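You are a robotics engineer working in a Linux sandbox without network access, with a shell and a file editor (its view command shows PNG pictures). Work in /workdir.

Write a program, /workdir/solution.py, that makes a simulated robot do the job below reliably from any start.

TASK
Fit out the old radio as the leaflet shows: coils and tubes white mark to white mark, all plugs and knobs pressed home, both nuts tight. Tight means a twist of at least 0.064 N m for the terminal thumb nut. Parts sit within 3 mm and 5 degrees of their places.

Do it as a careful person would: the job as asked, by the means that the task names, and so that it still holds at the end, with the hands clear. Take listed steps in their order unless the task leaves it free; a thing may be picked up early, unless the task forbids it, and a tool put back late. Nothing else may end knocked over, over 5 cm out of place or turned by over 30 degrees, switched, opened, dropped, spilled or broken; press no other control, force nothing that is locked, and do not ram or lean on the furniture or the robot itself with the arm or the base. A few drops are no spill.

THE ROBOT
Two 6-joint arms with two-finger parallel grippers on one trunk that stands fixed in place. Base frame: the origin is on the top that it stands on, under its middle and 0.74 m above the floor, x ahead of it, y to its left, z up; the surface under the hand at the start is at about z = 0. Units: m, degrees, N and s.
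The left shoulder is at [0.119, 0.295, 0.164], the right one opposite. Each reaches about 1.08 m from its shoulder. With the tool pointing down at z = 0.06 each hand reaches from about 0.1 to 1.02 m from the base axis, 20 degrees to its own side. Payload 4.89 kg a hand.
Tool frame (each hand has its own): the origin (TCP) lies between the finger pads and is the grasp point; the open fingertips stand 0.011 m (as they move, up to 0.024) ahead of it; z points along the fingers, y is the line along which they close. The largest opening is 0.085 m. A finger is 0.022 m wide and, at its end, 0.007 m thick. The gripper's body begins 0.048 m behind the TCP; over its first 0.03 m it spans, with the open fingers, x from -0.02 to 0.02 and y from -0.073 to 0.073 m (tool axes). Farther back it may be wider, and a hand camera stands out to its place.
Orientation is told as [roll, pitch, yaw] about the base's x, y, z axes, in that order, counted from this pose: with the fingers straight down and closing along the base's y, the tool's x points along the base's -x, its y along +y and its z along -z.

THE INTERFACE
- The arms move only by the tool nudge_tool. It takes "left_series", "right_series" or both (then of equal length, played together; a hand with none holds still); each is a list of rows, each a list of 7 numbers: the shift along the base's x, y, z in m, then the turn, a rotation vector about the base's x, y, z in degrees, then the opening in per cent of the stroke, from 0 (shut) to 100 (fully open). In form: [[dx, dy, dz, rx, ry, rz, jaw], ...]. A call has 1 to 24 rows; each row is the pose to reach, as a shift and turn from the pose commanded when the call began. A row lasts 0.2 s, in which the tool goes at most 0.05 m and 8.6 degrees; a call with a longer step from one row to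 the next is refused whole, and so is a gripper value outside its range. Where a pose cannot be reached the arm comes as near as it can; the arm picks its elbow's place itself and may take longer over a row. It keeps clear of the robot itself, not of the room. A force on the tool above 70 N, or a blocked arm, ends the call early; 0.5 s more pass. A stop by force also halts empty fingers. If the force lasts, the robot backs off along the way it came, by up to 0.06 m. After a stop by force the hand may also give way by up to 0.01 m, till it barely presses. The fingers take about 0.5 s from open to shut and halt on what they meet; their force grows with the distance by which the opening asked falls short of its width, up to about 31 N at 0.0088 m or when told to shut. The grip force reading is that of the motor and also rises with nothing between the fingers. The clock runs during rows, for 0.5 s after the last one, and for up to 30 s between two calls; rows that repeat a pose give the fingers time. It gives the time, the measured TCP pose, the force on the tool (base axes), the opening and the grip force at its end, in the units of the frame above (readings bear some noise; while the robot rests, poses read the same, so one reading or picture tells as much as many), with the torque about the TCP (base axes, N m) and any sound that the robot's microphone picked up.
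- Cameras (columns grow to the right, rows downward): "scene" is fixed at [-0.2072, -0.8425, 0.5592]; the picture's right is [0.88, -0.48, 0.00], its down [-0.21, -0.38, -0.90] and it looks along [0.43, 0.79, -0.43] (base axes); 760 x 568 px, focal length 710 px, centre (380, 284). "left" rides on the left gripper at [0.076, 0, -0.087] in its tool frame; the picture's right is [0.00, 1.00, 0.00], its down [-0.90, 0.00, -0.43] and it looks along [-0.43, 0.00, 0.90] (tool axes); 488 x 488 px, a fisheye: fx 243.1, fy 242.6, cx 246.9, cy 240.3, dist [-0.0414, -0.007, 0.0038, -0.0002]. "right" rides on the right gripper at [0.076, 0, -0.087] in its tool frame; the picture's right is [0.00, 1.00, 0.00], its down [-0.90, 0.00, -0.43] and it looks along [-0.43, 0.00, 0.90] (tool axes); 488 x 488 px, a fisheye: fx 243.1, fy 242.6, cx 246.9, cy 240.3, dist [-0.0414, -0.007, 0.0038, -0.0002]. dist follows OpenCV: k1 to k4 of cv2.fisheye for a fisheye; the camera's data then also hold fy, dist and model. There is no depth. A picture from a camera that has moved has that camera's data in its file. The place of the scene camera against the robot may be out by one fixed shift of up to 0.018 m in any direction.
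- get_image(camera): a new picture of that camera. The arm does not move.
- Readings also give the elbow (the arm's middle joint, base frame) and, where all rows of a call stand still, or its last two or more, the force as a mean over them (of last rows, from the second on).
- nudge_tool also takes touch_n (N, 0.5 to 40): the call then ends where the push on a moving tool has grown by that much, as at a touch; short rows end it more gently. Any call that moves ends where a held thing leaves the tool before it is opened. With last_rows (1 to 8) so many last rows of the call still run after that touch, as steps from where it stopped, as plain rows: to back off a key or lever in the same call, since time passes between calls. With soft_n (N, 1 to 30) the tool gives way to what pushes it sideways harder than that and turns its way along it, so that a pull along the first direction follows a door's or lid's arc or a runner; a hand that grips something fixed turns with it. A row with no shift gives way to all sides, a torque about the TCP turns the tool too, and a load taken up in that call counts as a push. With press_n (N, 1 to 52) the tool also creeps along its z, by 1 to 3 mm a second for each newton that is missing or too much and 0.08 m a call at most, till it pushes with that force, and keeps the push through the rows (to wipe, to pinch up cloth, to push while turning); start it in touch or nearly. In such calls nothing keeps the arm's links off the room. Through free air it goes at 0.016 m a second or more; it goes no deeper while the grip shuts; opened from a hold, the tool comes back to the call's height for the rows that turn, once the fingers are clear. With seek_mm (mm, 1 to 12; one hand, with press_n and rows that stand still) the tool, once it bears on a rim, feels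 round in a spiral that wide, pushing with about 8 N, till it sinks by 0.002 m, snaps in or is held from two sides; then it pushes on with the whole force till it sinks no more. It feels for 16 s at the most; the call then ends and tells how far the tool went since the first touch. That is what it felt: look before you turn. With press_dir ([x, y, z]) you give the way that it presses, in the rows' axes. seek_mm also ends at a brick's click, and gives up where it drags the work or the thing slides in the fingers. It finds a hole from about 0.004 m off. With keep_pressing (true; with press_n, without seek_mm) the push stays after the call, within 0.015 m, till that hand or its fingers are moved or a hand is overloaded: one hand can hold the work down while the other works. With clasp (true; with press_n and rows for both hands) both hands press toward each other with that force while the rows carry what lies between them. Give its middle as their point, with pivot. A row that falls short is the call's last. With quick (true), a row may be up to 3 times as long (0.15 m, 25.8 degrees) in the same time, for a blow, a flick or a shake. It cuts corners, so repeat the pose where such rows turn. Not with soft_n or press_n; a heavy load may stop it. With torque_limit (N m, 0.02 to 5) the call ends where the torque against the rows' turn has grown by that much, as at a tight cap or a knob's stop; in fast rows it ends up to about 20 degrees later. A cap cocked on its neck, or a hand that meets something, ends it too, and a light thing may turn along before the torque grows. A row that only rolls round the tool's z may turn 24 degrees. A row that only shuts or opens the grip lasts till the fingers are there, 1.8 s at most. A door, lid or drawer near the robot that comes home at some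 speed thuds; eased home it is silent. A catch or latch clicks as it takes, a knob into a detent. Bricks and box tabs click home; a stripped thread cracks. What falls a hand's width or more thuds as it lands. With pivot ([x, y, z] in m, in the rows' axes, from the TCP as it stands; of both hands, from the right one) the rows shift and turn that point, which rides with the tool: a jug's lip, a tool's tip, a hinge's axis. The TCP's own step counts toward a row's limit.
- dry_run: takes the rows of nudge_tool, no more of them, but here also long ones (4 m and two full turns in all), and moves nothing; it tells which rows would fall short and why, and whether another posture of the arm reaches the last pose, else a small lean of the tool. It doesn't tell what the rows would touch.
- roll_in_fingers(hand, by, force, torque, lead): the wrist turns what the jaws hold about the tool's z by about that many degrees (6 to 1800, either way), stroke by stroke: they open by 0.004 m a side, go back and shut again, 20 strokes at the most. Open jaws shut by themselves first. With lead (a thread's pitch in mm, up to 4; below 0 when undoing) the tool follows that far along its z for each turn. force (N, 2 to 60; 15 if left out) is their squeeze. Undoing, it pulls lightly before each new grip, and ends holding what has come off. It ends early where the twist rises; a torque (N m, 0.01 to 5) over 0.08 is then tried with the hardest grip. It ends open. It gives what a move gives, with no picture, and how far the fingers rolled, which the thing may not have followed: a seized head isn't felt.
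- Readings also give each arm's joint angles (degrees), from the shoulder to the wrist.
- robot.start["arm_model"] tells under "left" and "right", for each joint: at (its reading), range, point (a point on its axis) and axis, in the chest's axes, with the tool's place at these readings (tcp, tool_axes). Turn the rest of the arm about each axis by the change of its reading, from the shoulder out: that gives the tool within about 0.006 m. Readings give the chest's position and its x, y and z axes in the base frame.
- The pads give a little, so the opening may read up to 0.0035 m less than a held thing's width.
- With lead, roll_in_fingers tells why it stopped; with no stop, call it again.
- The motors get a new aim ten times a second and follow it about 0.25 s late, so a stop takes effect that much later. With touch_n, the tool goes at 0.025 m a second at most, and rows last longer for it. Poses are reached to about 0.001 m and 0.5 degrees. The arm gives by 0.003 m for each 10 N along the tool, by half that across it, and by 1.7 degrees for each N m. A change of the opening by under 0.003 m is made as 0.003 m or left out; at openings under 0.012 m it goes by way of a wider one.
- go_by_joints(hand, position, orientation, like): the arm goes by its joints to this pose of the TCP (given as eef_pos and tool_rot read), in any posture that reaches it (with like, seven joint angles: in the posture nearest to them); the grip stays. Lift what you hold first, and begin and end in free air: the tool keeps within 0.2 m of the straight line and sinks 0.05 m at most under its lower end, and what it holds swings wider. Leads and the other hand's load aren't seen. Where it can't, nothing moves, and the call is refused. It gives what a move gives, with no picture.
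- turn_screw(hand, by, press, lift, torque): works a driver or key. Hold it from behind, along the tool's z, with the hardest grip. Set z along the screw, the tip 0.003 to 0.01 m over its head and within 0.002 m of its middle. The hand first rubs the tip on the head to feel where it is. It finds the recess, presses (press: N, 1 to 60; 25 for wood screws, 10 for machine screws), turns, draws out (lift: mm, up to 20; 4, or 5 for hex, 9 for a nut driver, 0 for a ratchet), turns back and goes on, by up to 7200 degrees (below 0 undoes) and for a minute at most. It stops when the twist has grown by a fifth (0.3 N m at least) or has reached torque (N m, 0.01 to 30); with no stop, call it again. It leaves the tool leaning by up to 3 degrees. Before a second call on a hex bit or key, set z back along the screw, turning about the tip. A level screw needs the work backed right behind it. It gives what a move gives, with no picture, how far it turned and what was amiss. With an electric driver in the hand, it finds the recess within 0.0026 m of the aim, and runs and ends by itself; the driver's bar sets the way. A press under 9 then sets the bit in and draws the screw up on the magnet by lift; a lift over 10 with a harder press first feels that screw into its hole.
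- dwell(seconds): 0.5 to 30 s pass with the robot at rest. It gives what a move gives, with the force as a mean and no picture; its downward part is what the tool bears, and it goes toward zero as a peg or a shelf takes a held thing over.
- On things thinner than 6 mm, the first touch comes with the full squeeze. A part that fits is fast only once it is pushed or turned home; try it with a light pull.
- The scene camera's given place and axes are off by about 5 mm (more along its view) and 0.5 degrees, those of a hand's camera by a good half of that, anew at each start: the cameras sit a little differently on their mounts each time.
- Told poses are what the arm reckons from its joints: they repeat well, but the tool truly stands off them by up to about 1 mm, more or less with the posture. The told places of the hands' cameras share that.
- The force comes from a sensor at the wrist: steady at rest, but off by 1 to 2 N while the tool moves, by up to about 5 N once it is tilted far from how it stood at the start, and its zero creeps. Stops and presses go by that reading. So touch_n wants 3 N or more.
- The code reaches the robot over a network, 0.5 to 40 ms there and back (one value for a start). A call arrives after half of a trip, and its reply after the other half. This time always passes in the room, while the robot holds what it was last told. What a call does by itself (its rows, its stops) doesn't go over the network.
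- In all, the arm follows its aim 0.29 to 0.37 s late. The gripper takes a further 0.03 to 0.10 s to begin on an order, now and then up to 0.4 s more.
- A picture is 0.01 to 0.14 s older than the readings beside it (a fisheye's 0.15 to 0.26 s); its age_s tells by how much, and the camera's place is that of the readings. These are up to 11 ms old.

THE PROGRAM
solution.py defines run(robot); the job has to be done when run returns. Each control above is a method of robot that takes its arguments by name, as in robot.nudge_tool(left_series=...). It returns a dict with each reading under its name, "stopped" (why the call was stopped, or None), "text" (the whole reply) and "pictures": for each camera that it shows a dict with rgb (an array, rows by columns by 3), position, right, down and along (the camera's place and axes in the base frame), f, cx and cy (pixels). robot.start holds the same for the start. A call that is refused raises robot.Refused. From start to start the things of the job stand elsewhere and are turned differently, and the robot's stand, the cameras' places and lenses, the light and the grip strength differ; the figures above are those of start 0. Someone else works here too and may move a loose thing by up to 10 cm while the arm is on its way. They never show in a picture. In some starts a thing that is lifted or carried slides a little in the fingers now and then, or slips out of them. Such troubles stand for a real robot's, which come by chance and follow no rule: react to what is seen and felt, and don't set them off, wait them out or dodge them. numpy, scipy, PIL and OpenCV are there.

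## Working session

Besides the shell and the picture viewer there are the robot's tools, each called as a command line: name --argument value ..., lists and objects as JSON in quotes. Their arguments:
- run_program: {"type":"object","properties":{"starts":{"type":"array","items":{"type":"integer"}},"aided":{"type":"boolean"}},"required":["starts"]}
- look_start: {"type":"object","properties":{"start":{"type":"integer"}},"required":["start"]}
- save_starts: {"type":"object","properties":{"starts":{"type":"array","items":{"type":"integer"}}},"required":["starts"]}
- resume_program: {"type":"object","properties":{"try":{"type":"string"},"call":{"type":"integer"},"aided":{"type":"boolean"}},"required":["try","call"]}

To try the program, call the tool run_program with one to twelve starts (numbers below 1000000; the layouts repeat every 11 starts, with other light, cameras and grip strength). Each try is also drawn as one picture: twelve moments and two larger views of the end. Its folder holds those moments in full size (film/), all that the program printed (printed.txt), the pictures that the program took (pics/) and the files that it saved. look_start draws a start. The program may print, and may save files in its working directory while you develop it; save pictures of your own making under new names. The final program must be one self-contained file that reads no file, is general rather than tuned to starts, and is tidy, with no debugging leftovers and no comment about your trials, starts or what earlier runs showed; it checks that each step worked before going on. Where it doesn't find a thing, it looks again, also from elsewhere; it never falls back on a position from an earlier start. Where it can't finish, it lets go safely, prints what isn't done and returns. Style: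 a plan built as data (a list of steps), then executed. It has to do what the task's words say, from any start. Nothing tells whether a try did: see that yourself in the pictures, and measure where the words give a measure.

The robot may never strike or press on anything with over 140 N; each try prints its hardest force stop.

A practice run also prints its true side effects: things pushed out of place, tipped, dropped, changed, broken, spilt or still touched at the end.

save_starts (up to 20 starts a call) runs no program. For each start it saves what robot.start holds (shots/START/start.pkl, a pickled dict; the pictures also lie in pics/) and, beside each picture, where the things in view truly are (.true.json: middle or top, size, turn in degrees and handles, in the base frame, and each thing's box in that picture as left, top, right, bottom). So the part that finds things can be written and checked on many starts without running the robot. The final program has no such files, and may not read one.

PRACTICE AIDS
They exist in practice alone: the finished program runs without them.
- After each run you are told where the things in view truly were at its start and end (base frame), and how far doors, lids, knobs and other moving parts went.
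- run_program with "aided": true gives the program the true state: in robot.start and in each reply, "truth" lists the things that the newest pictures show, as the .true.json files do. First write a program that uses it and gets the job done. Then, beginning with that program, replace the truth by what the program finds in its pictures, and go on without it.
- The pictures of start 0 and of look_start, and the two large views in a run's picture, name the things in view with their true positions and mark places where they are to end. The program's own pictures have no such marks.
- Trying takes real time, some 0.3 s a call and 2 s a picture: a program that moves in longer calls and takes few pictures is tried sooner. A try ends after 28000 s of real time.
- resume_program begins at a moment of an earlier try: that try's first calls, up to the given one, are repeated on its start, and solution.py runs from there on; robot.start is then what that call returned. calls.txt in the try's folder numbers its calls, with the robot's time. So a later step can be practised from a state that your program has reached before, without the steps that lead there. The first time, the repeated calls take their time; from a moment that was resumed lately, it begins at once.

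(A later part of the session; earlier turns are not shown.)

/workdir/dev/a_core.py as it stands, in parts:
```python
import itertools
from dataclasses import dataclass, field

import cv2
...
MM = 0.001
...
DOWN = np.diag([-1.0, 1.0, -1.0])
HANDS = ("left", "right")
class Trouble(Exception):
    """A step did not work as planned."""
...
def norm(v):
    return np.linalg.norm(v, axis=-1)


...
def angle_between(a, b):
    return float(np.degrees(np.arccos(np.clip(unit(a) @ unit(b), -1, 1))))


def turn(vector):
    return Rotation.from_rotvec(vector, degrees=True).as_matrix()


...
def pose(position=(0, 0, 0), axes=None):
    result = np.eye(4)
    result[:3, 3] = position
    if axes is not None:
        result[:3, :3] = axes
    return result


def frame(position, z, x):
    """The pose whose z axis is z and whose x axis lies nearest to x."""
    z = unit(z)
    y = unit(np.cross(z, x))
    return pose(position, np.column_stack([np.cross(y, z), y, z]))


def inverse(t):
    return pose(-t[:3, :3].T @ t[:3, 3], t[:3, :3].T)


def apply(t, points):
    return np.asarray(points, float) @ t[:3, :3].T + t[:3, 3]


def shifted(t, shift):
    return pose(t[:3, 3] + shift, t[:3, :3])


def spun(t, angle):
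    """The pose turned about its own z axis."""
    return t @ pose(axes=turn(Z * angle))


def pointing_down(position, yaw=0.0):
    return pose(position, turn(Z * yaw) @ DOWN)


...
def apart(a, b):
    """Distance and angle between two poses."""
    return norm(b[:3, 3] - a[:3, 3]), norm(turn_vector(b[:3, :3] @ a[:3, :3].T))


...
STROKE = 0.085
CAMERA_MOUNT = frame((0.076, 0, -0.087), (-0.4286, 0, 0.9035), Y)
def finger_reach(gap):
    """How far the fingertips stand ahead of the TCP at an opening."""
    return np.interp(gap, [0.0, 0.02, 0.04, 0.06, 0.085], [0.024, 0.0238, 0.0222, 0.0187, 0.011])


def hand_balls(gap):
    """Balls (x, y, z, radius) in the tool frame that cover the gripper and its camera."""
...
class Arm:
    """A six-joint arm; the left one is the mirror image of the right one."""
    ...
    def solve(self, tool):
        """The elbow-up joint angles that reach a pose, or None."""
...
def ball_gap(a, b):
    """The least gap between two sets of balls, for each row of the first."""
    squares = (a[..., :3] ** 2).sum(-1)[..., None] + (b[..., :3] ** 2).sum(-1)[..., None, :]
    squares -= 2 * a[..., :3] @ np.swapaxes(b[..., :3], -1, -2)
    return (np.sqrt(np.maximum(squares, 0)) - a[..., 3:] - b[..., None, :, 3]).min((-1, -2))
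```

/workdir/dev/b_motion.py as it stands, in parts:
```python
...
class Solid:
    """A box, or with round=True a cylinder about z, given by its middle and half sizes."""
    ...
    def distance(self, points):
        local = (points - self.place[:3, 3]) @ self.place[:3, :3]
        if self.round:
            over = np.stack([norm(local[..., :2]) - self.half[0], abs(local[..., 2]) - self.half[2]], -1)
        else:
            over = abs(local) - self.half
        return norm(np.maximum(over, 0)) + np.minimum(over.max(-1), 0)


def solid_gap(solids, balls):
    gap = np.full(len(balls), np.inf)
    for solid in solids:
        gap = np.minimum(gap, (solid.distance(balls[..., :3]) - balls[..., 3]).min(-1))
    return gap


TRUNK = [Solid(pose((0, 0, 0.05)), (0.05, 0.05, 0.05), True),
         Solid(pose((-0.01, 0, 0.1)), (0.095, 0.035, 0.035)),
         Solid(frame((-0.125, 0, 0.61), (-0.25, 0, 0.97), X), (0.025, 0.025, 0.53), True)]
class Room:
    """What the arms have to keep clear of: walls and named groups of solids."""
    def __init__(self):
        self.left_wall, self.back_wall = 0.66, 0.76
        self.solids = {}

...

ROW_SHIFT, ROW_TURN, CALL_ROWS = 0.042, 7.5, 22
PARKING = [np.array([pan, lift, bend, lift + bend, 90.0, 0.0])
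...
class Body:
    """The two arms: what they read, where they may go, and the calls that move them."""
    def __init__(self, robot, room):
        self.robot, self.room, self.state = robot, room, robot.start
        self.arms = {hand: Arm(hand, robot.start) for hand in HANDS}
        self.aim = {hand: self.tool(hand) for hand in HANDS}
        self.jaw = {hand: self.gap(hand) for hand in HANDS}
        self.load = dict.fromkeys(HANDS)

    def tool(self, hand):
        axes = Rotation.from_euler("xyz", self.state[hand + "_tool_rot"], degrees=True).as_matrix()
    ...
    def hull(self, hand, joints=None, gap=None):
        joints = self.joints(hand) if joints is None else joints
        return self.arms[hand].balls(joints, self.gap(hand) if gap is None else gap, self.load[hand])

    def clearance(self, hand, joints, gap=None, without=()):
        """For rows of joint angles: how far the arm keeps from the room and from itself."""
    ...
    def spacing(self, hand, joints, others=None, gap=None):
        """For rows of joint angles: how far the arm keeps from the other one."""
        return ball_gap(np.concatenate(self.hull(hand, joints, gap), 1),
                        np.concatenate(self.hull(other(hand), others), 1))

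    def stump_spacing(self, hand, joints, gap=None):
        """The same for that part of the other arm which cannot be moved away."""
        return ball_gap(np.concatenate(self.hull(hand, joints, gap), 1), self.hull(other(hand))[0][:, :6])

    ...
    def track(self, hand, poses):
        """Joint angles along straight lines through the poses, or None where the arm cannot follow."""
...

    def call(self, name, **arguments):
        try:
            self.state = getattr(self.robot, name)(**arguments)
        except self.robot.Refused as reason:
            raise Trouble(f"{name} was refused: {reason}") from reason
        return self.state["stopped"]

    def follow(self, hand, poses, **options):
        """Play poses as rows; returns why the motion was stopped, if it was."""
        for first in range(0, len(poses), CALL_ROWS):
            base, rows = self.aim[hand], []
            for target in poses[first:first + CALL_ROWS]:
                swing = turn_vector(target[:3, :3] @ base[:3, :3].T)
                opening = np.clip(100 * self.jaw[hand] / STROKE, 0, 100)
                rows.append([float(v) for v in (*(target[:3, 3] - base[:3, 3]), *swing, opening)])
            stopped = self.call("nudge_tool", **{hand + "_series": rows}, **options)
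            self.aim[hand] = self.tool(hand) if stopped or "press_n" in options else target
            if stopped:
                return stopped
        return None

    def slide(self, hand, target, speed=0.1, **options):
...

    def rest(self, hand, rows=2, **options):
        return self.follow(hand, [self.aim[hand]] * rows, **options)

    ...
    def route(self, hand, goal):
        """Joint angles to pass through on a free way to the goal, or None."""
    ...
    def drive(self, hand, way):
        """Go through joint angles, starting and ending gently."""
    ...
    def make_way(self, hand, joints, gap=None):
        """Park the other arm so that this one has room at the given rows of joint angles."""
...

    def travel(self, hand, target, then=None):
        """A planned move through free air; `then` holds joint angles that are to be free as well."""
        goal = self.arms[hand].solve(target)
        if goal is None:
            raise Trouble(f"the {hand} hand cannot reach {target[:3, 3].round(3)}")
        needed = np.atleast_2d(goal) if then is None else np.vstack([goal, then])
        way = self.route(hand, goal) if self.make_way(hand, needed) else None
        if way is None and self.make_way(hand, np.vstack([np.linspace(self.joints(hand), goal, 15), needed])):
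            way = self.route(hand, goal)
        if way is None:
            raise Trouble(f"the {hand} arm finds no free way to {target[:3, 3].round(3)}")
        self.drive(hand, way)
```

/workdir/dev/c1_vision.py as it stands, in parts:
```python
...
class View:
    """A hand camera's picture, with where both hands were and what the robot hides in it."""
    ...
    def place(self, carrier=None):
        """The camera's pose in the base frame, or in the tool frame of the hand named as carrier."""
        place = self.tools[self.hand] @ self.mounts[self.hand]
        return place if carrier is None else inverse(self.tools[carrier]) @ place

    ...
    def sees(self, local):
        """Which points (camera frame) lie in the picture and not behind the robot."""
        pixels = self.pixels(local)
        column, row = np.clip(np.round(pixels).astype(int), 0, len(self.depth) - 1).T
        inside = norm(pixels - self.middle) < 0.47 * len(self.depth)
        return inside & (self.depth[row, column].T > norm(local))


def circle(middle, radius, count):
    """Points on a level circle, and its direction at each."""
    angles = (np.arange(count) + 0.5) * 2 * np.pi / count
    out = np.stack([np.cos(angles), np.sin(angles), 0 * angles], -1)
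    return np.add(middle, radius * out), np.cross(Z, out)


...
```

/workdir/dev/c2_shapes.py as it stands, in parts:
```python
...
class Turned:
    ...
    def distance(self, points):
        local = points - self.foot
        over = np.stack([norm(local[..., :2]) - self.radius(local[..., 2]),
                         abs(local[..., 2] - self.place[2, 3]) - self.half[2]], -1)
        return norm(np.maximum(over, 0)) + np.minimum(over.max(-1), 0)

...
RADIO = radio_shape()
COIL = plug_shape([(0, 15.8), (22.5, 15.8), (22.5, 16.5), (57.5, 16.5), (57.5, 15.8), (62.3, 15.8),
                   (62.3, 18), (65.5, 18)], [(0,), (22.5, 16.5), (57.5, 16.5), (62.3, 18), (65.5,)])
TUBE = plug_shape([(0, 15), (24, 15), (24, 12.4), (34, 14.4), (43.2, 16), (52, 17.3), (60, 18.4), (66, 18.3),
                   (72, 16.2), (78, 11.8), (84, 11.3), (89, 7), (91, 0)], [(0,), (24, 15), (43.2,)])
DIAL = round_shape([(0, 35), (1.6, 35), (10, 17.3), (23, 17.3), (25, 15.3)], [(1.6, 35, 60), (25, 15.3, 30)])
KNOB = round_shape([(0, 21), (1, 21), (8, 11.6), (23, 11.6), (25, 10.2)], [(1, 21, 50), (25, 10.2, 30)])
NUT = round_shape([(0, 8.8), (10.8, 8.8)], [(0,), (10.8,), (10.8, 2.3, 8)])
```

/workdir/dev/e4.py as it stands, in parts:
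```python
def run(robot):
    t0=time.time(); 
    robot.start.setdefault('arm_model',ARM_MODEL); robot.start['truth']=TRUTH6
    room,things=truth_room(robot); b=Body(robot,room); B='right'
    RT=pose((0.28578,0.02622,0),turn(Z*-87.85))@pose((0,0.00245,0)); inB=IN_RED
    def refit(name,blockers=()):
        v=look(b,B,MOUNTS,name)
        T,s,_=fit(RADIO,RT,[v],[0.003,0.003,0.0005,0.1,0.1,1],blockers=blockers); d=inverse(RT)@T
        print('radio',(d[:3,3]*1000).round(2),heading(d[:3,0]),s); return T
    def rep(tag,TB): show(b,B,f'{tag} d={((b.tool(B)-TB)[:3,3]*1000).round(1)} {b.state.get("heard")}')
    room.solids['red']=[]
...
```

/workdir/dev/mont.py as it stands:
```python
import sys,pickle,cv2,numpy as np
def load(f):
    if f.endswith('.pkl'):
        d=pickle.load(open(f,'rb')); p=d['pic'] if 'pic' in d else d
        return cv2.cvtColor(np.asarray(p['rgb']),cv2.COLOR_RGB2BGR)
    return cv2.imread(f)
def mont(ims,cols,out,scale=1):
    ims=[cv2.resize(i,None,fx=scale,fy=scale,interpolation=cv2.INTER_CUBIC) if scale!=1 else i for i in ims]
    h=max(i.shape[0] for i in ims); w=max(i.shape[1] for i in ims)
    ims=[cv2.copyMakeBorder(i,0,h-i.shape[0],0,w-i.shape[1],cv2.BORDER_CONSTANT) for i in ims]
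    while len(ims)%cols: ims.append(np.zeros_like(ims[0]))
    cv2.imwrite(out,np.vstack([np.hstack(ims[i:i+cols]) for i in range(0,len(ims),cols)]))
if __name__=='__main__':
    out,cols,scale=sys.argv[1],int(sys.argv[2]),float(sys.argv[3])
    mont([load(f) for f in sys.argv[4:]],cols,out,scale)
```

View /workdir/pics/m1.png

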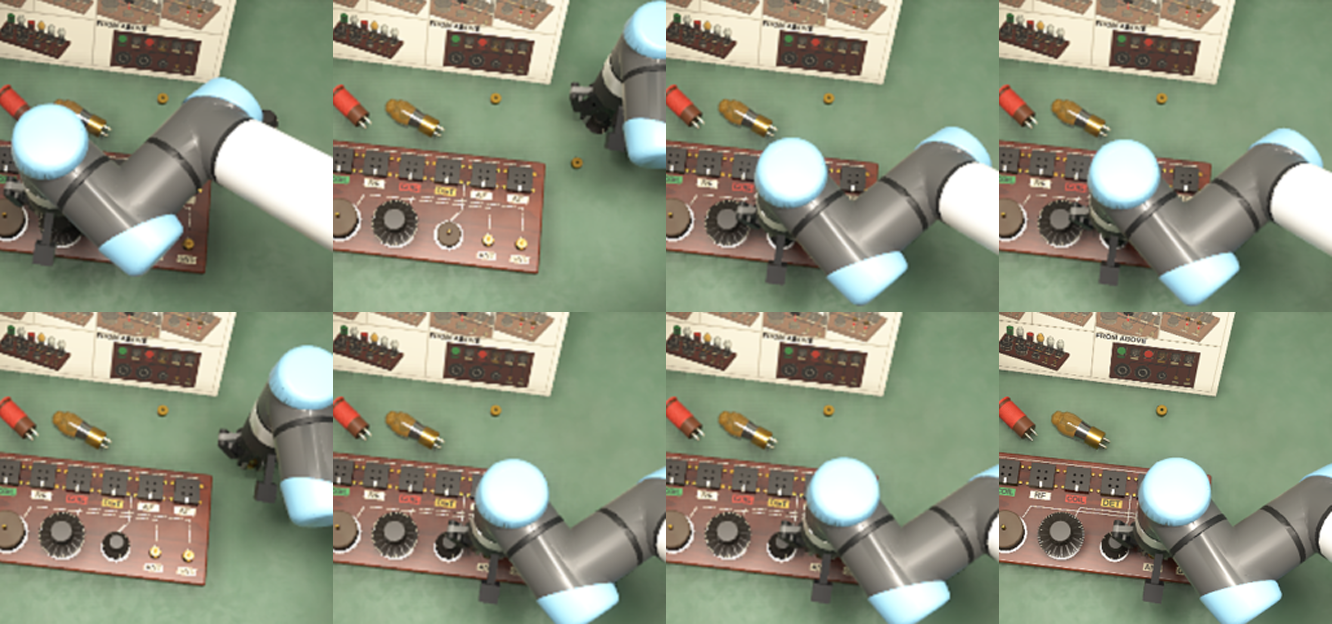

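```bash
cd /workdir && python3 - <<'EOF'
s=open('dev/a_core.py').read()
s=s.replace("import itertools\nfrom dataclasses import dataclass, field\n","import copy\nimport itertools\nfrom dataclasses import dataclass\n")
s=s.replace('''def pointing_down(''','''def backed(t, distance):
    """The pose drawn back along its own z axis."""
    return t @ pose(-distance * Z)


def pointing_down(''')
open('dev/a_core.py','w').write(s)

s=open('dev/b_motion.py').read()
a=s.index("def solid_gap"); b=s.index("TRUNK =")
s=s[:a]+'''def moved(solids, place):
    copies = [copy.copy(solid) for solid in solids]
    for solid in copies:
        solid.place = place @ solid.place
    return copies


def solid_gap(solids, balls, enough=0.03):
    """For each row of balls: its least gap to the solids, counted up to `enough`."""
    gap = np.full(balls.shape[:-1], enough)
    x, y, z = np.moveaxis(balls[..., :3], -1, 0)
    for solid in solids:
        middle, span = solid.place[:3, 3], abs(solid.place[:3, :3]) @ solid.half + enough
        near = ((abs(z - middle[2]) < span[2] + balls[..., 3]) & (abs(x - middle[0]) < span[0] + balls[..., 3])
                & (abs(y - middle[1]) < span[1] + balls[..., 3]))
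        if near.any():
            gap[near] = np.minimum(gap[near], solid.distance(balls[near][:, :3]) - balls[near][:, 3])
    return gap.min(-1)


'''+s[b:]
s=s.replace("self.left_wall, self.back_wall = 0.66, 0.76","self.left_wall, self.back_wall = 0.585, 0.69")
s=s.replace('''    def rest(self, hand, rows=2, **options):''','''    def spin(self, hand, angle):
        """Roll the hand about its own axis."""
        count = int(abs(angle) / ROW_ROLL) + 1
        stopped = self.follow(hand, [spun(self.aim[hand], angle * (i + 1) / count) for i in range(count)])
        if stopped:
            raise Trouble(f"the {hand} hand was {stopped}")

    def rest(self, hand, rows=2, **options):''')
s=s.replace("ROW_SHIFT, ROW_TURN, CALL_ROWS = 0.042, 7.5, 22","ROW_SHIFT, ROW_TURN, ROW_ROLL, CALL_ROWS = 0.045, 8.0, 20, 24")
s=s.replace('''            if stopped:
                return stopped
        return None
''','''            if stopped:
                return stopped
        return None
''')
s=s.replace('''        return self.state["stopped"]
''','''        self.heard += str(self.state.get("heard") or "")
        return self.state["stopped"]
''')
s=s.replace('''        self.load = dict.fromkeys(HANDS)
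''','''        self.load = dict.fromkeys(HANDS)
        self.heard = ""
''')
s=s.replace('''    def call(self, name, **arguments):''','''    def leeway(self, hand, poses, gap=None, without=()):
        """How far the arm would keep from everything that stays put on its way through the poses."""
        joints = self.track(hand, poses)
        if joints is None:
            return -np.inf
        return min(self.clearance(hand, joints, gap, without).min(),
                   self.stump_spacing(hand, joints[[0, -1]], gap).min() - 0.012)

    def call(self, name, **arguments):''')
a=s.index("    def travel(")
s=s[:a]+'''    def travel(self, hand, target, then=(), alone=True):
        """A planned move through free air.

        With `alone`, the other arm first makes way for it and for the poses that are to follow.
        """
        needed = self.track(hand, [target, *then])
        if needed is None:
            raise Trouble(f"the {hand} hand cannot reach {target[:3, 3].round(3)}")
        way = self.route(hand, needed[0]) if not alone or self.make_way(hand, needed) else None
        if way is None and alone:
            self.make_way(hand, np.vstack([np.linspace(self.joints(hand), needed[0], 15), needed]))
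            way = self.route(hand, needed[0]) if self.spacing(hand, needed).min() > 0.005 else None
        if way is None:
            raise Trouble(f"the {hand} arm finds no free way to {target[:3, 3].round(3)}")
        self.drive(hand, way)
'''
open('dev/b_motion.py','w').write(s)

s=open('dev/c2_shapes.py').read()
s=s.replace('''        local = points - self.foot
        over = np.stack([norm(local[..., :2]) - self.radius(local[..., 2]),
                         abs(local[..., 2] - self.place[2, 3]) - self.half[2]], -1)
''','''        local = (points - self.place[:3, 3]) @ self.place[:3, :3]
        radius = self.radius(local[..., 2] + self.heights[0] + self.half[2])
        over = np.stack([norm(local[..., :2]) - radius, abs(local[..., 2]) - self.half[2]], -1)
''')
s=s.replace("(62.3, 18), (65.5, 18)], [(0,), (22.5, 16.5), (57.5, 16.5), (62.3, 18), (65.5,)])","(62.3, 18), (65.7, 18)], [(0,), (22.5, 16.5), (57.5, 16.5), (62.3, 18), (65.7,)])")
open('dev/c2_shapes.py','w').write(s)
EOF
cat > dev/c3_kinds.py <<'EOF'


@dataclass(eq=False)
class Kind:
    """A kind of part. Held from above, its foot is `hold` mm from the TCP and the jaws stand `width`
    mm apart; a plug is picked up by its base, `base` mm wide."""
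    name: str
    shape: Shape
    hold: float
    width: float
    base: float = 0

    @property
    def length(self):
        return self.shape.bodies[0].heights[-1]

    def balls(self, place):
        """Balls that cover a part of this kind."""
        radius = self.shape.bodies[0].half[0]
        if self.base:
            balls = [(0, 0, z, 1.05 * radius) for z in np.linspace(0.002, self.length - 0.01, 7)]
        else:
            balls = [(*point, 0.007) for point in circle(0.005 * Z, radius - 0.005, 14)[0]]
        balls = np.array(balls)
        return np.column_stack([apply(place, balls[:, :3]), balls[:, 3]])


GREEN_COIL = Kind("green coil", COIL, 54, 35.5, 31.5)
RED_COIL = Kind("red coil", COIL, 54, 35.5, 31.5)
DETECTOR = Kind("detector tube", TUBE, 65, 35.5, 30.2)
AMPLIFIER = Kind("amplifier tube", TUBE, 65, 35.5, 30.2)
TUNING_DIAL = Kind("tuning dial", DIAL, 33.5, 33.7)
FILAMENT_KNOB = Kind("filament knob", KNOB, 33, 24)
THUMB_NUT = Kind("thumb nut", NUT, 25.7, 18)


@dataclass(eq=False)
class Part:
    kind: Kind
    place: np.ndarray
EOF
cat > dev/d1_grips.py <<'EOF'


# ---------------------------------------------------------------------------------------------
# Choosing how to take hold
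# ---------------------------------------------------------------------------------------------

HOVER = 0.065


@dataclass
class Grasp:
    part: Part
    hand: str
    tool: np.ndarray
    opening: float


def side_grip(kind, along=11, depth=12, roll=0, pitch=0, flip=0):
    """The tool across a plug's base, coming from the +x side, with the camera toward the pins."""
    axes = turn(Z * roll) @ turn(Y * pitch) @ frame((0, 0, 0), -X, -Z)[:3, :3] @ turn(Z * flip)
    return backed(pose(Z * along * MM, axes), finger_reach(kind.base * MM) - depth * MM)


def top_grip(kind, yaw=0):
    return pointing_down(Z * kind.hold * MM, yaw)


def grasps(part):
    """Ways to take a part off the table, each with what speaks against it."""
    kind = part.kind
    if kind.base:
        level = frame(part.place[:3, 3], part.place[:3, 2], Z)
        for along, depth, roll, pitch, flip, spare in itertools.product(
                (11, 7), (12, 7), (0, -15, 15, -30, 30), (0, 20, -20, 40), (0, 180), (16, 8)):
            cost = abs(roll) / 10 + abs(pitch) / 12 + flip / 180 + (along < 11) + (depth < 12) + (spare < 16)
            yield cost, level @ side_grip(kind, along, depth, roll, pitch, flip), (kind.base + spare) * MM
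    else:
        for yaw, spare in itertools.product(range(0, 360, 15), (16, 8)):
            yield float(spare < 16), pose(part.place[:3, 3]) @ top_grip(kind, yaw), (kind.width + spare) * MM


def best_grasps(body, parts, count=4):
    """The best few grasps for any of the parts, the best first."""
    options = []
    for part in parts:
        closed = hand_balls((part.kind.base or part.kind.width) * MM)
        for cost, tool, opening in grasps(part):
            if (apply(tool, closed[:, :3])[:, 2] - closed[:, 3]).min() < 0.0012:
                continue
            for hand in HANDS:
                shift, angle = apart(body.aim[hand], tool)
                across = max(0, tool[1, 3] * (1 if hand == "right" else -1))
                options.append((cost + 2 * shift + angle / 150 + 12 * across, Grasp(part, hand, tool, opening)))
    found = []
    for cost, grasp in sorted(options, key=lambda option: option[0]):
        if len(found) >= count and cost > found[count - 1][0]:
            break
        hover = backed(grasp.tool, HOVER)
        leeway = body.leeway(grasp.hand, [hover, grasp.tool], grasp.opening, [grasp.part])
        if leeway > -0.002 and body.leeway(grasp.hand, [hover], STROKE) > 0.006:
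            found.append((cost + max(0, 0.007 - leeway) * 900, grasp))
            found.sort(key=lambda option: option[0])
    return [grasp for _, grasp in found[:count]]
EOF
cat > dev/fake.py <<'EOF'
from dv import *
import json,re
KINDS={'green radio coil':GREEN_COIL,'red radio coil':RED_COIL,'detector tube':DETECTOR,'amplifier tube':AMPLIFIER,'tuning dial':TUNING_DIAL,'filament knob':FILAMENT_KNOB,'terminal thumb nut':THUMB_NUT}
class Fake:
    class Refused(Exception): pass
    def __init__(s,n):
        s.start=pickle.load(open(f'/workdir/shots/{n}/start.pkl','rb')); s.arms={h:Arm(h,s.start) for h in HANDS}; s.t=0; s.st=dict(s.start); s.log=[]
        s.T={h:pose(s.start[h+'_eef_pos'],Rotation.from_euler('xyz',s.start[h+'_tool_rot'],degrees=True).as_matrix()@DOWN) for h in HANDS}; s.width={h:0 for h in HANDS}
    def nudge_tool(s,**kw):
        for h in HANDS:
            rows=kw.get(h+'_series')
            if not rows: continue
            assert len(rows)<=24
            base=prev=s.T[h]
            for r in rows:
                T=pose(base[:3,3]+r[:3],turn(r[3:6])@base[:3,:3]); d,a=apart(prev,T)
                rollonly=d<1e-3 and angle_between(prev[:3,2],T[:3,2])<0.2
                assert d<=0.05 and a<=(24 if rollonly else 8.6),(d,a)
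                q=s.arms[h].solve(T); assert q is not None
                prev=T; s.t+=max(0.2,d/0.025 if 'touch_n' in kw else 0)
            s.T[h]=T; s.st[h+'_eef_pos']=T[:3,3].tolist(); s.st[h+'_tool_rot']=Rotation.from_matrix(T[:3,:3]@DOWN).as_euler('xyz',degrees=True).tolist()
            s.st[h+'_joint angles']=np.insert(q,2,0).tolist(); s.st[h+'_finger_gap']=max(r[6]/100*0.085,s.width[h])
        s.t+=0.5; s.st['time_s']=s.t; s.st['stopped']=None; return dict(s.st)
def truth(n):
    T={}
    for f in glob.glob(f'/workdir/shots/{n}/pics/*.true.json'):
        for t in json.load(open(f))['things']: T[t['name'],tuple(t['centre'])]=t
    return list(T.values())
exec(open('/workdir/dev/x_truth.py').read())
EOF
cat > dev/x_truth.py <<'EOF'

KINDS={'green radio coil':GREEN_COIL,'red radio coil':RED_COIL,'detector tube':DETECTOR,'amplifier tube':AMPLIFIER,'tuning dial':TUNING_DIAL,'filament knob':FILAMENT_KNOB,'terminal thumb nut':THUMB_NUT}
def true_part(t):
    k=KINDS[t['name']]; c=np.array(t['centre'])
    if not k.base or t['tilt']<20: return Part(k,pose(c*(1,1,0)))
    ax=turn(Z*(t['yaw']-90))@turn(Y*(t['tilt']-90))@X
    return Part(k,frame(c-ax*(k.length-0.014)/2,ax,Z))
def true_room(ts):
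    room=Room(); parts=[]; radio=None
    for t in ts:
        c=np.array(t['centre']); R=turn(Z*t['yaw'])
        if t['name'] in KINDS:
            p=true_part(t)
            if any(norm(q.place[:3,3]-p.place[:3,3])<0.005 for q in parts): continue
            parts.append(p); room.solids[p]=moved(p.kind.shape.bodies,p.place)
        elif t['name']=='leaflet':
            T=pose((c[0],c[1],0),R)@pose((0,-0.0965,0),turn(X*60)); room.solids['leaflet']=[Solid(T@pose((0,0.153,-0.04)),np.array((0.21,0.153,0.04)))]
        elif 'breadboard' in t['name']:
            radio=pose(c*(1,1,0),R)@pose((0,0.0,0)); room.solids['radio']=moved(RADIO.bodies,radio)
        else: room.solids[t['name']]=[Solid(pose(c,R),np.array(t['size'])/2)]
    return room,parts,radio
EOF
cat > dev/t_grasp.py <<'EOF'
from fake import *
for n in range(11):
    room,parts,radio=true_room(truth(n)); b=Body(Fake(n),room); print('start',n,len(parts))
    for k in (GREEN_COIL,RED_COIL,DETECTOR,AMPLIFIER,AMPLIFIER,AMPLIFIER,TUNING_DIAL,TUNING_DIAL,FILAMENT_KNOB,THUMB_NUT,THUMB_NUT):
        ps=[p for p in parts if p.kind is k]
        if not ps: continue
        t=time.time(); gs=best_grasps(b,ps)
        if not gs: print('   NONE',k.name,[p.place[:3,3].round(3) for p in ps],round(time.time()-t,2)); continue
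        g=gs[0]; lee=b.leeway(g.hand,[backed(g.tool,HOVER),g.tool],g.opening,[g.part]); tilt=angle_between(g.tool[:3,2],-Z)
        flip=k.base and g.tool[:3,0]@g.part.place[:3,2]>0
        err=''
        try: b.travel(g.hand,backed(g.tool,HOVER),[g.tool])
        except Trouble as e: err=str(e)
        if lee<0.006 or tilt>5 or flip or err or (g.hand=='left')!=bool(k.base): print('  ',k.name,g.hand,g.part.place[:3,3].round(3),'lee',round(lee*1000,1),'tilt',round(tilt),'flip',flip,'open',g.opening,round(time.time()-t,2),err)
        parts.remove(g.part); del room.solids[g.part]
EOF
cd dev && python3 t_grasp.py
```

```text
start 0 11
   red coil right [ 0.462 -0.022  0.016] lee 22.0 tilt 2 flip False open 0.0475 0.08 
   detector tube right [0.08  0.26  0.016] lee 15.5 tilt 2 flip False open 0.046200000000000005 0.29 
   amplifier tube left [0.399 0.082 0.016] lee 22.0 tilt 2 flip True open 0.046200000000000005 0.11 
   amplifier tube left [0.211 0.369 0.016] lee 12.4 tilt 23 flip False open 0.046200000000000005 0.17 
start 1 10
   amplifier tube left [0.272 0.374 0.016] lee 20.8 tilt 22 flip False open 0.046200000000000005 0.13 
   tuning dial left [ 0.219 -0.39   0.   ] lee 15.7 tilt 0 flip 0 open 0.0497 0.28 
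   thumb nut left [ 0.164 -0.263  0.   ] lee 22.0 tilt 0 flip 0 open 0.034 0.87 
start 2 11
   detector tube left [0.205 0.415 0.016] lee 4.6 tilt 15 flip True open 0.046200000000000005 0.21 
   amplifier tube left [0.344 0.441 0.016] lee 21.0 tilt 2 flip True open 0.046200000000000005 0.12 
   amplifier tube right [0.041 0.265 0.016] lee 11.7 tilt 2 flip False open 0.046200000000000005 0.21 the right arm finds no free way to [0.049 0.266 0.092]
   tuning dial left [ 0.052 -0.223  0.   ] lee 22.0 tilt 0 flip 0 open 0.0497 0.15 
   thumb nut left [ 0.14  -0.275  0.   ] lee 22.0 tilt 0 flip 0 open 0.034 0.9 
start 3 10
   red coil left [0.14  0.14  0.016] lee 22.0 tilt 18 flip False open 0.0475 0.13 
   amplifier tube left [0.159 0.309 0.016] lee 13.5 tilt 18 flip False open 0.046200000000000005 0.09 
   tuning dial left [ 0.184 -0.025  0.   ] lee 22.0 tilt 0 flip 0 open 0.0497 0.11 
   tuning dial left [ 0.232 -0.352  0.   ] lee 22.0 tilt 0 flip 0 open 0.0497 0.14 
start 4 11
   green coil right [0.066 0.239 0.016] lee 20.7 tilt 2 flip False open 0.0475 0.22 
   red coil left [0.313 0.501 0.016] lee 7.8 tilt 2 flip False open 0.0475 1.34 the left arm finds no free way to [0.307 0.495 0.092]
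   detector tube left [0.454 0.44  0.016] lee 22.0 tilt 22 flip False open 0.046200000000000005 0.15 
   amplifier tube left [0.289 0.22  0.016] lee -1.6 tilt 23 flip False open 0.038200000000000005 1.19 
   NONE amplifier tube [array([0.298, 0.285, 0.016])] 0.53
   tuning dial left [ 0.191 -0.317  0.   ] lee 22.0 tilt 0 flip 0 open 0.0497 0.14 
   filament knob left [ 0.255 -0.002  0.   ] lee 22.0 tilt 0 flip 0 open 0.04 0.04 
start 5 11
   red coil left [0.14  0.136 0.016] lee 22.0 tilt 22 flip False open 0.0475 0.11 
   detector tube left [ 0.102 -0.049  0.016] lee 12.4 tilt 42 flip False open 0.046200000000000005 0.84 
   amplifier tube left [0.222 0.416 0.016] lee 21.8 tilt 15 flip False open 0.046200000000000005 0.27 
   NONE amplifier tube [array([0.276, 0.11 , 0.015])] 0.51
   NONE tuning dial [array([ 0.238, -0.529,  0.   ])] 0.16
start 6 11
   green coil left [0.125 0.263 0.016] lee 12.4 tilt 15 flip False open 0.0475 0.12 
   amplifier tube left [0.509 0.432 0.016] lee 22.0 tilt 18 flip False open 0.046200000000000005 0.1 
   tuning dial left [ 0.234 -0.389  0.   ] lee 21.2 tilt 0 flip 0 open 0.0497 1.05 
start 7 11
   red coil left [0.093 0.205 0.016] lee 11.8 tilt 18 flip False open 0.0475 0.11 
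   detector tube right [ 0.414 -0.04   0.016] lee 22.0 tilt 2 flip False open 0.046200000000000005 0.08 
   amplifier tube left [0.271 0.397 0.024] lee 15.7 tilt 6 flip False open 0.046200000000000005 0.18 
   amplifier tube left [0.201 0.381 0.016] lee 22.0 tilt 26 flip False open 0.046200000000000005 0.2 
   tuning dial left [ 0.197 -0.325  0.   ] lee 22.0 tilt 0 flip 0 open 0.0497 0.16 
start 8 11
   red coil left [0.166 0.294 0.016] lee 22.0 tilt 18 flip False open 0.0475 0.1 
   detector tube left [0.347 0.128 0.027] lee 22.0 tilt 9 flip False open 0.046200000000000005 0.11 
   amplifier tube left [0.435 0.43  0.016] lee 22.0 tilt 18 flip False open 0.046200000000000005 0.22 
   amplifier tube left [0.278 0.377 0.016] lee 18.7 tilt 22 flip True open 0.046200000000000005 0.16 
   tuning dial left [ 0.172 -0.344  0.   ] lee 9.0 tilt 0 flip 0 open 0.0497 0.95 
start 9 10
   detector tube left [0.332 0.427 0.016] lee 22.0 tilt 2 flip True open 0.046200000000000005 0.14 
   amplifier tube left [0.21  0.376 0.016] lee 22.0 tilt 22 flip False open 0.046200000000000005 0.2 
   amplifier tube right [0.045 0.165 0.016] lee 22.0 tilt 18 flip False open 0.046200000000000005 0.36 
start 10 11
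   green coil right [0.105 0.113 0.016] lee 16.0 tilt 2 flip False open 0.0475 1.64 
   red coil left [0.528 0.213 0.016] lee 9.6 tilt 22 flip False open 0.0475 0.94 
   amplifier tube right [0.117 0.288 0.016] lee 12.9 tilt 18 flip False open 0.046200000000000005 1.0 
   NONE amplifier tube [array([0.401, 0.396, 0.015]), array([0.414, 0.453, 0.016])] 0.91
   NONE amplifier tube [array([0.401, 0.396, 0.015]), array([0.414, 0.453, 0.016])] 0.88
   tuning dial left [ 0.21  -0.407  0.   ] lee 6.3 tilt 0 flip 0 open 0.0497 0.31 
```

```bash
cd /workdir/dev && cat > t_lay.py <<'EOF'
from fake import *
print(ARMS['right'].limits.T, START['arm_model']['left']['range'])
ims=[]
for n in (2,4,5,10):
    room,parts,radio=true_room(truth(n))
    xs,ys=np.meshgrid(np.arange(0.72,-0.05,-0.0015),np.arange(0.66,-0.66,-0.0015),indexing='ij'); im=np.full(xs.shape+(3,),255,np.uint8)
    for z,c in ((0.008,200),(0.016,130),(0.035,60)):
        P=np.stack([xs,ys,0*xs+z,0*xs],-1).reshape(-1,1,4)
        g=solid_gap([s for v in room.solids.values() for s in v]+TRUNK+[Solid(pose((0.119,y,0)),np.array((0.076,0.076,0.1)),True) for y in (-.295,.295)],P,0.001).reshape(xs.shape); im[g<0]=c
    cv2.putText(im,str(n),(10,30),0,1,(0,0,255),2); ims.append(im)
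mont(ims,2,'/workdir/pics/m1.png')
EOF
python3 t_lay.py; cd ..; python3 dev/mont.py pics/m2.png 2 1.6 shots/{2,4,5,10}/pics/000_left.png
```

```text
[[-169.  -94.    3.  -65. -169. -174.]
 [ 169.  111.  163.  272.  169.  174.]] [[-170.0, 170.0], [-95.0, 112.0], [0.0, 0.0], [2.0, 164.0], [-66.0, 273.0], [-170.0, 170.0], [-175.0, 175.0]]
```

View /workdir/pics/m1.png

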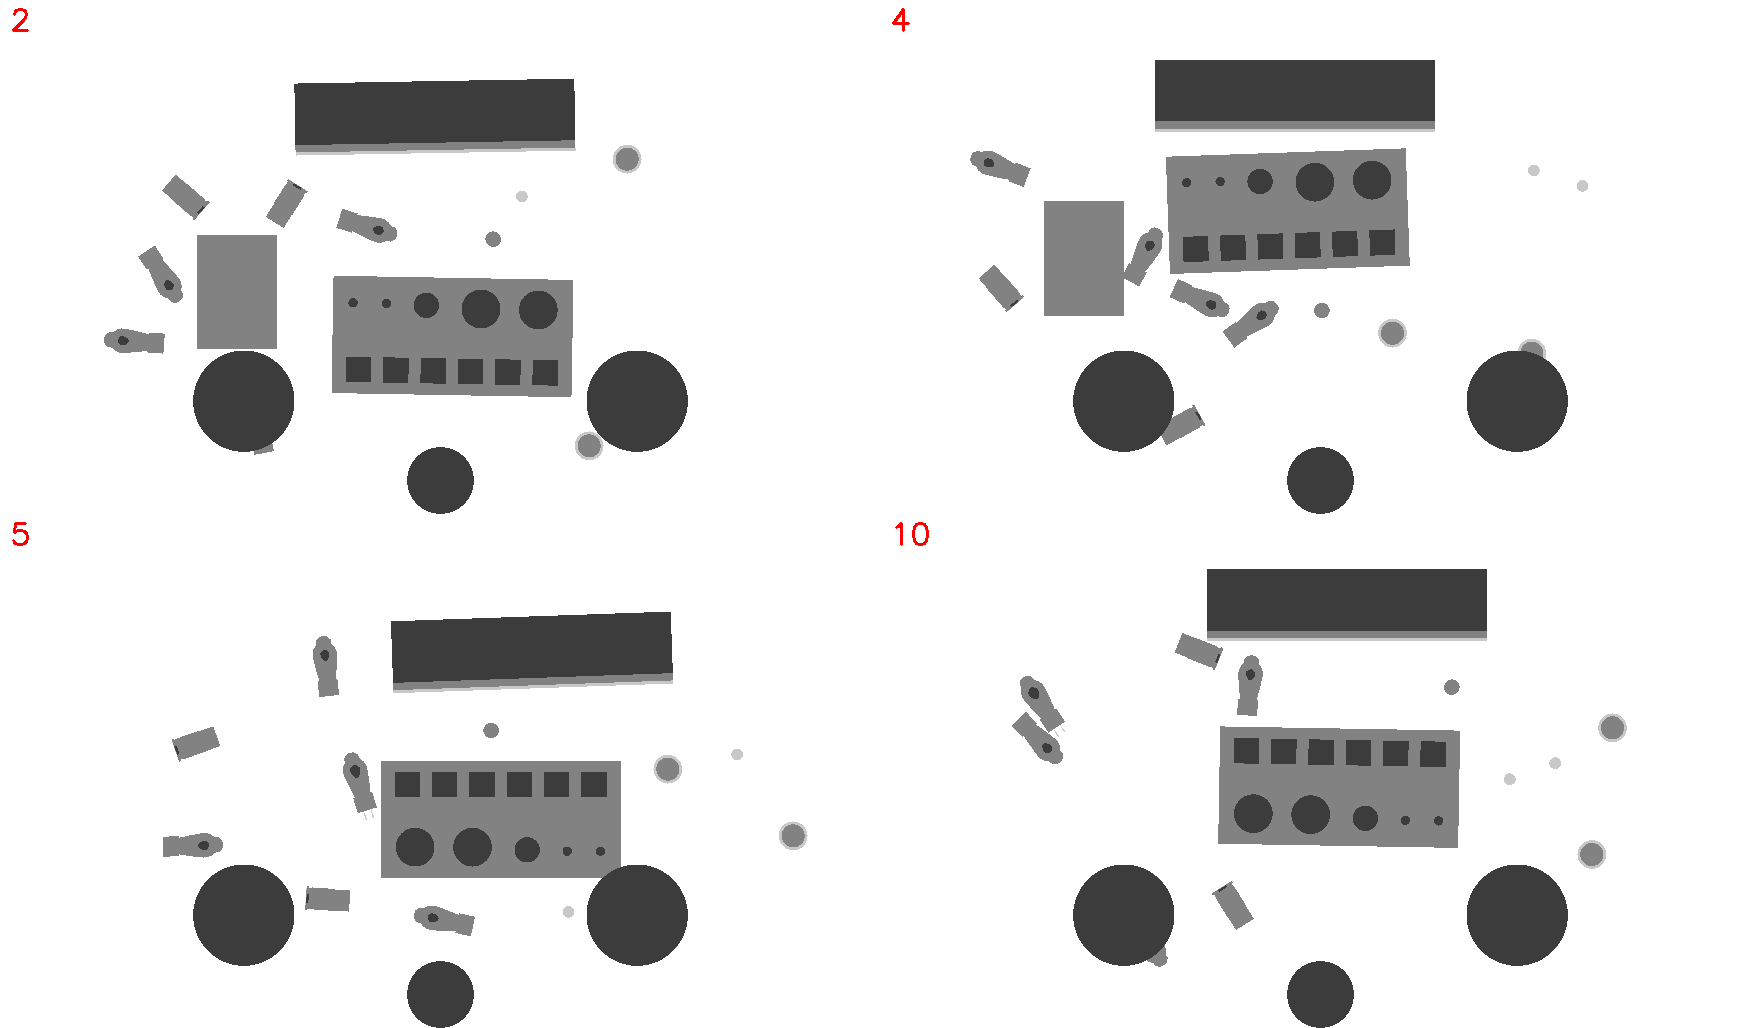

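View /workdir/pics/m2.png

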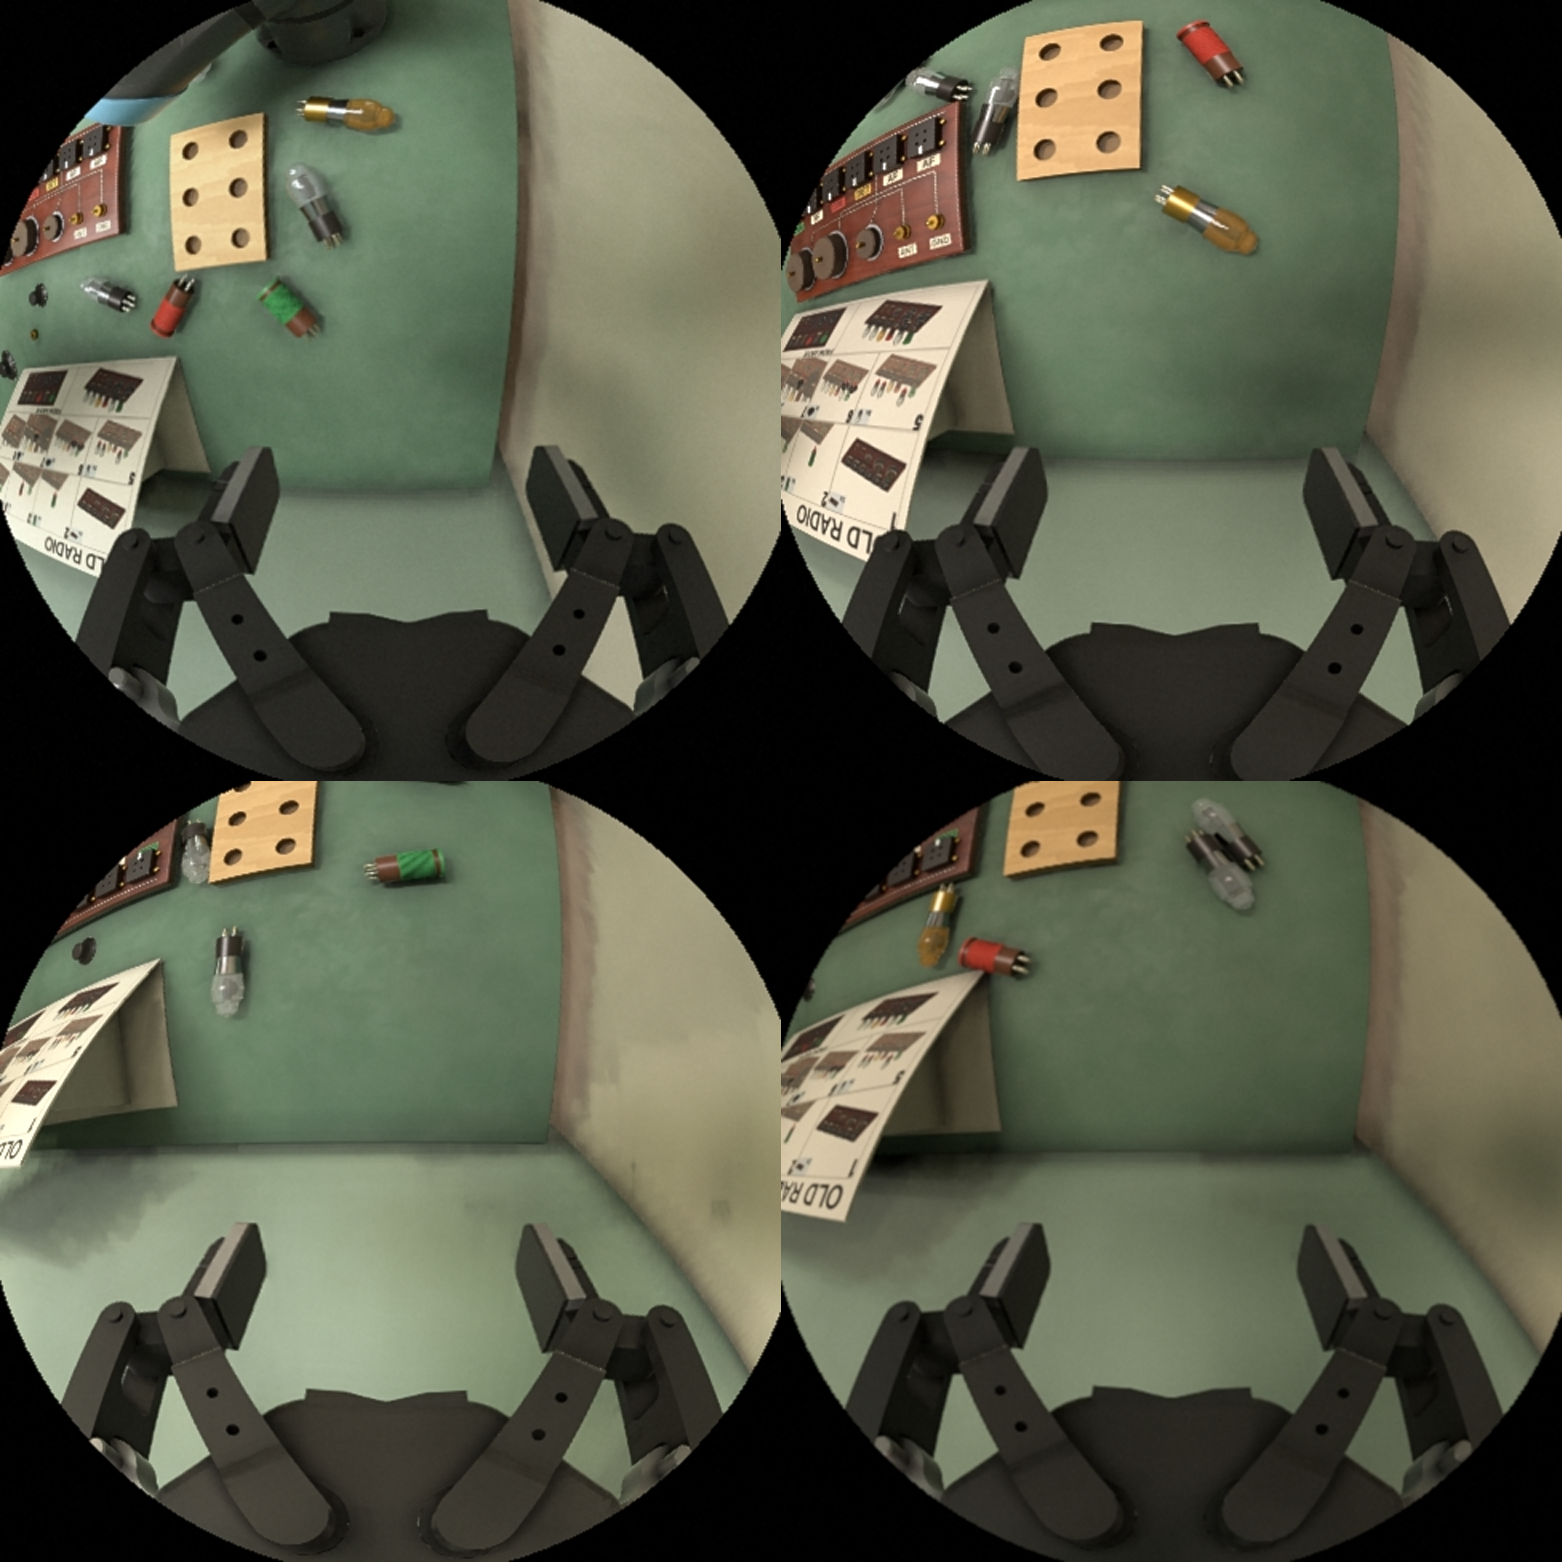

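```bash
cd /workdir/dev && cat > t_dbg.py <<'EOF'
from fake import *
for n in range(11):
    f=Fake(n); print(n,f.arms['right'].shoulder,f.arms['left'].shoulder,f.start['chest position'])
room,parts,radio=true_room(truth(5)); b=Body(Fake(5),room)
for h in HANDS:
  for yaw in (0,90,180,270):
    T=pointing_down((0.238,-0.529,0.0335),yaw); q=b.arms[h].solve(T)
    if q is None: print(h,yaw,None); continue
    near,far,tool=b.hull(h,q,0.05); outer=np.concatenate([far,tool],1)
    print(h,yaw,q,b.clearance(h,q,0.05,parts),b.stump_spacing(h,q),'own',ball_gap(outer[:,10:],near[:,:-7]),'room',room.gap(np.concatenate([near[:,6:],far],1)))
EOF
python3 t_dbg.py
```

```text
0 [ 0.0602 -0.42    0.164 ] [ 0.0602 -0.42    0.164 ] [0.0002, 0.0, 0.164]
1 [ 0.0601 -0.4201  0.164 ] [ 0.0601 -0.4199  0.164 ] [0.0001, -0.0001, 0.164]
2 [ 0.06   -0.4199  0.164 ] [ 0.06   -0.4201  0.164 ] [0.0, 0.0001, 0.164]
3 [ 0.0602 -0.42    0.1643] [ 0.0602 -0.42    0.1643] [0.0002, -0.0, 0.1643]
4 [ 0.0599 -0.4202  0.164 ] [ 0.0599 -0.4198  0.164 ] [-0.0001, -0.0002, 0.164]
5 [ 0.06   -0.42    0.1641] [ 0.06   -0.42    0.1641] [-0.0, -0.0, 0.1641]
6 [ 0.06   -0.42    0.1639] [ 0.06   -0.42    0.1639] [0.0, -0.0, 0.1639]
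7 [ 0.0601 -0.4201  0.1641] [ 0.0601 -0.4199  0.1641] [0.0001, -0.0001, 0.1641]
8 [ 0.0601 -0.42    0.164 ] [ 0.0601 -0.42    0.164 ] [0.0001, 0.0, 0.164]
9 [ 0.0599 -0.4201  0.164 ] [ 0.0599 -0.4199  0.164 ] [-0.0001, -0.0001, 0.164]
10 [ 0.0601 -0.42    0.164 ] [ 0.0601 -0.42    0.164 ] [0.0001, 0.0, 0.164]
left 0 None
left 90 None
left 180 None
left 270 None
right 0 [-71.4228 -38.1331 162.7866 124.6535  90.     -71.4228] [-0.0049] [0.5041] own [0.0031] room [0.03]
right 90 [ -71.4228  -38.1331  162.7866  124.6535   90.     -161.4228] [-0.0049] [0.5041] own [0.0031] room [0.03]
right 180 [-71.4228 -38.1331 162.7866 124.6535  90.     108.5772] [-0.0049] [0.5041] own [0.0031] room [0.03]
right 270 [-71.4228 -38.1331 162.7866 124.6535  90.      18.5772] [-0.0049] [0.5041] own [0.0031] room [0.03]
```

```bash
cd /workdir/dev && cat > t_cov.py <<'EOF'
from fake import *
f=Fake(0); room=Room()
room.solids['leaflet']=[Solid(pose((0.45,0.0,0),turn(Z*-90))@pose(axes=turn(X*60))@pose((0,0.153,-0.04)),np.array((0.42,0.153,0.04)))]
room.solids['low']=[Solid(pose((0.3,0,0.05)),np.array((0.5,0.8,0.085)))]
b=Body(f,room); mounts={h:CAMERA_MOUNT for h in HANDS}; pic=f.start['pictures']['left']
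xs,ys=np.meshgrid(np.arange(0.7,-0.1,-0.004),np.arange(0.68,-0.68,-0.004),indexing='ij'); G=np.stack([xs,ys,0*xs+0.015],-1)
tot=np.zeros(xs.shape); ims=[]
allp=[np.array(t['centre']) for n in range(11) for t in truth(n) if t['name'] in KINDS]
def shot(h):
    balls=np.vstack([np.concatenate(b.hull(k),1)[0] for k in HANDS]); v=View(pic,h,{k:b.tool(k) for k in HANDS},balls,mounts)
    L=apply(inverse(v.place()),G); d=norm(L); w=v.sees(L)*((v.place()[2,3]-0.015)/d)**3*(0.35/d)**2*(solid_gap(TRUNK,np.concatenate([G,0*G[...,:1]],-1).reshape(-1,1,4)).reshape(xs.shape)>0)
    return w
def pic_(w):
    im=cv2.applyColorMap(np.clip(w*255,0,255).astype(np.uint8),cv2.COLORMAP_JET)
    for p in allp: cv2.circle(im,(int((0.68-p[1])/0.004),int((0.7-p[0])/0.004)),1,(255,255,255),-1)
    return im
for h,s in (('left',1),('right',-1)):
    for x,y,yaw in eval(sys.argv[1]):
        T=pointing_down((x,y*s,0.285),yaw*s); T=shifted(T,-0.076*T[:3,0]); t0=f.t
        try: b.travel(h,T)
        except Trouble as e: print(e); continue
        w=shot(h); tot+=w; print(h,x,y,yaw,b.joints(h).round(),round(f.t-t0,1))
        if s==1: ims.append(pic_(w))
ims.append(pic_(tot)); mont(ims,3,'/workdir/pics/m1.png',1.6)
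print(sorted((round(tot[int((0.7-p[0])/0.004),int((0.68-p[1])/0.004)],2),*p[:2].tolist()) for p in allp)[:8])
EOF
python3 t_cov.py "[(0.42,0.38,0),(0.24,0.36,0),(0.14,0.17,-45),(0.38,0.10,0)]"
```

```text
the left arm finds no free way to [0.496 0.38  0.285]
the left arm finds no free way to [0.316 0.36  0.285]
the left arm finds no free way to [0.194 0.116 0.285]
the left arm finds no free way to [0.456 0.1   0.285]
the right arm finds no free way to [ 0.496 -0.38   0.285]
the right arm finds no free way to [ 0.316 -0.36   0.285]
the right arm finds no free way to [ 0.194 -0.116  0.285]
the right arm finds no free way to [ 0.456 -0.1    0.285]
[(np.float64(0.0), 0.052, -0.223), (np.float64(0.0), 0.079, 0.216), (np.float64(0.0), 0.079, 0.272), (np.float64(0.0), 0.083, 0.168), (np.float64(0.0), 0.086, 0.265), (np.float64(0.0), 0.11, -0.011), (np.float64(0.0), 0.114, 0.19), (np.float64(0.0), 0.116, 0.274)]
```

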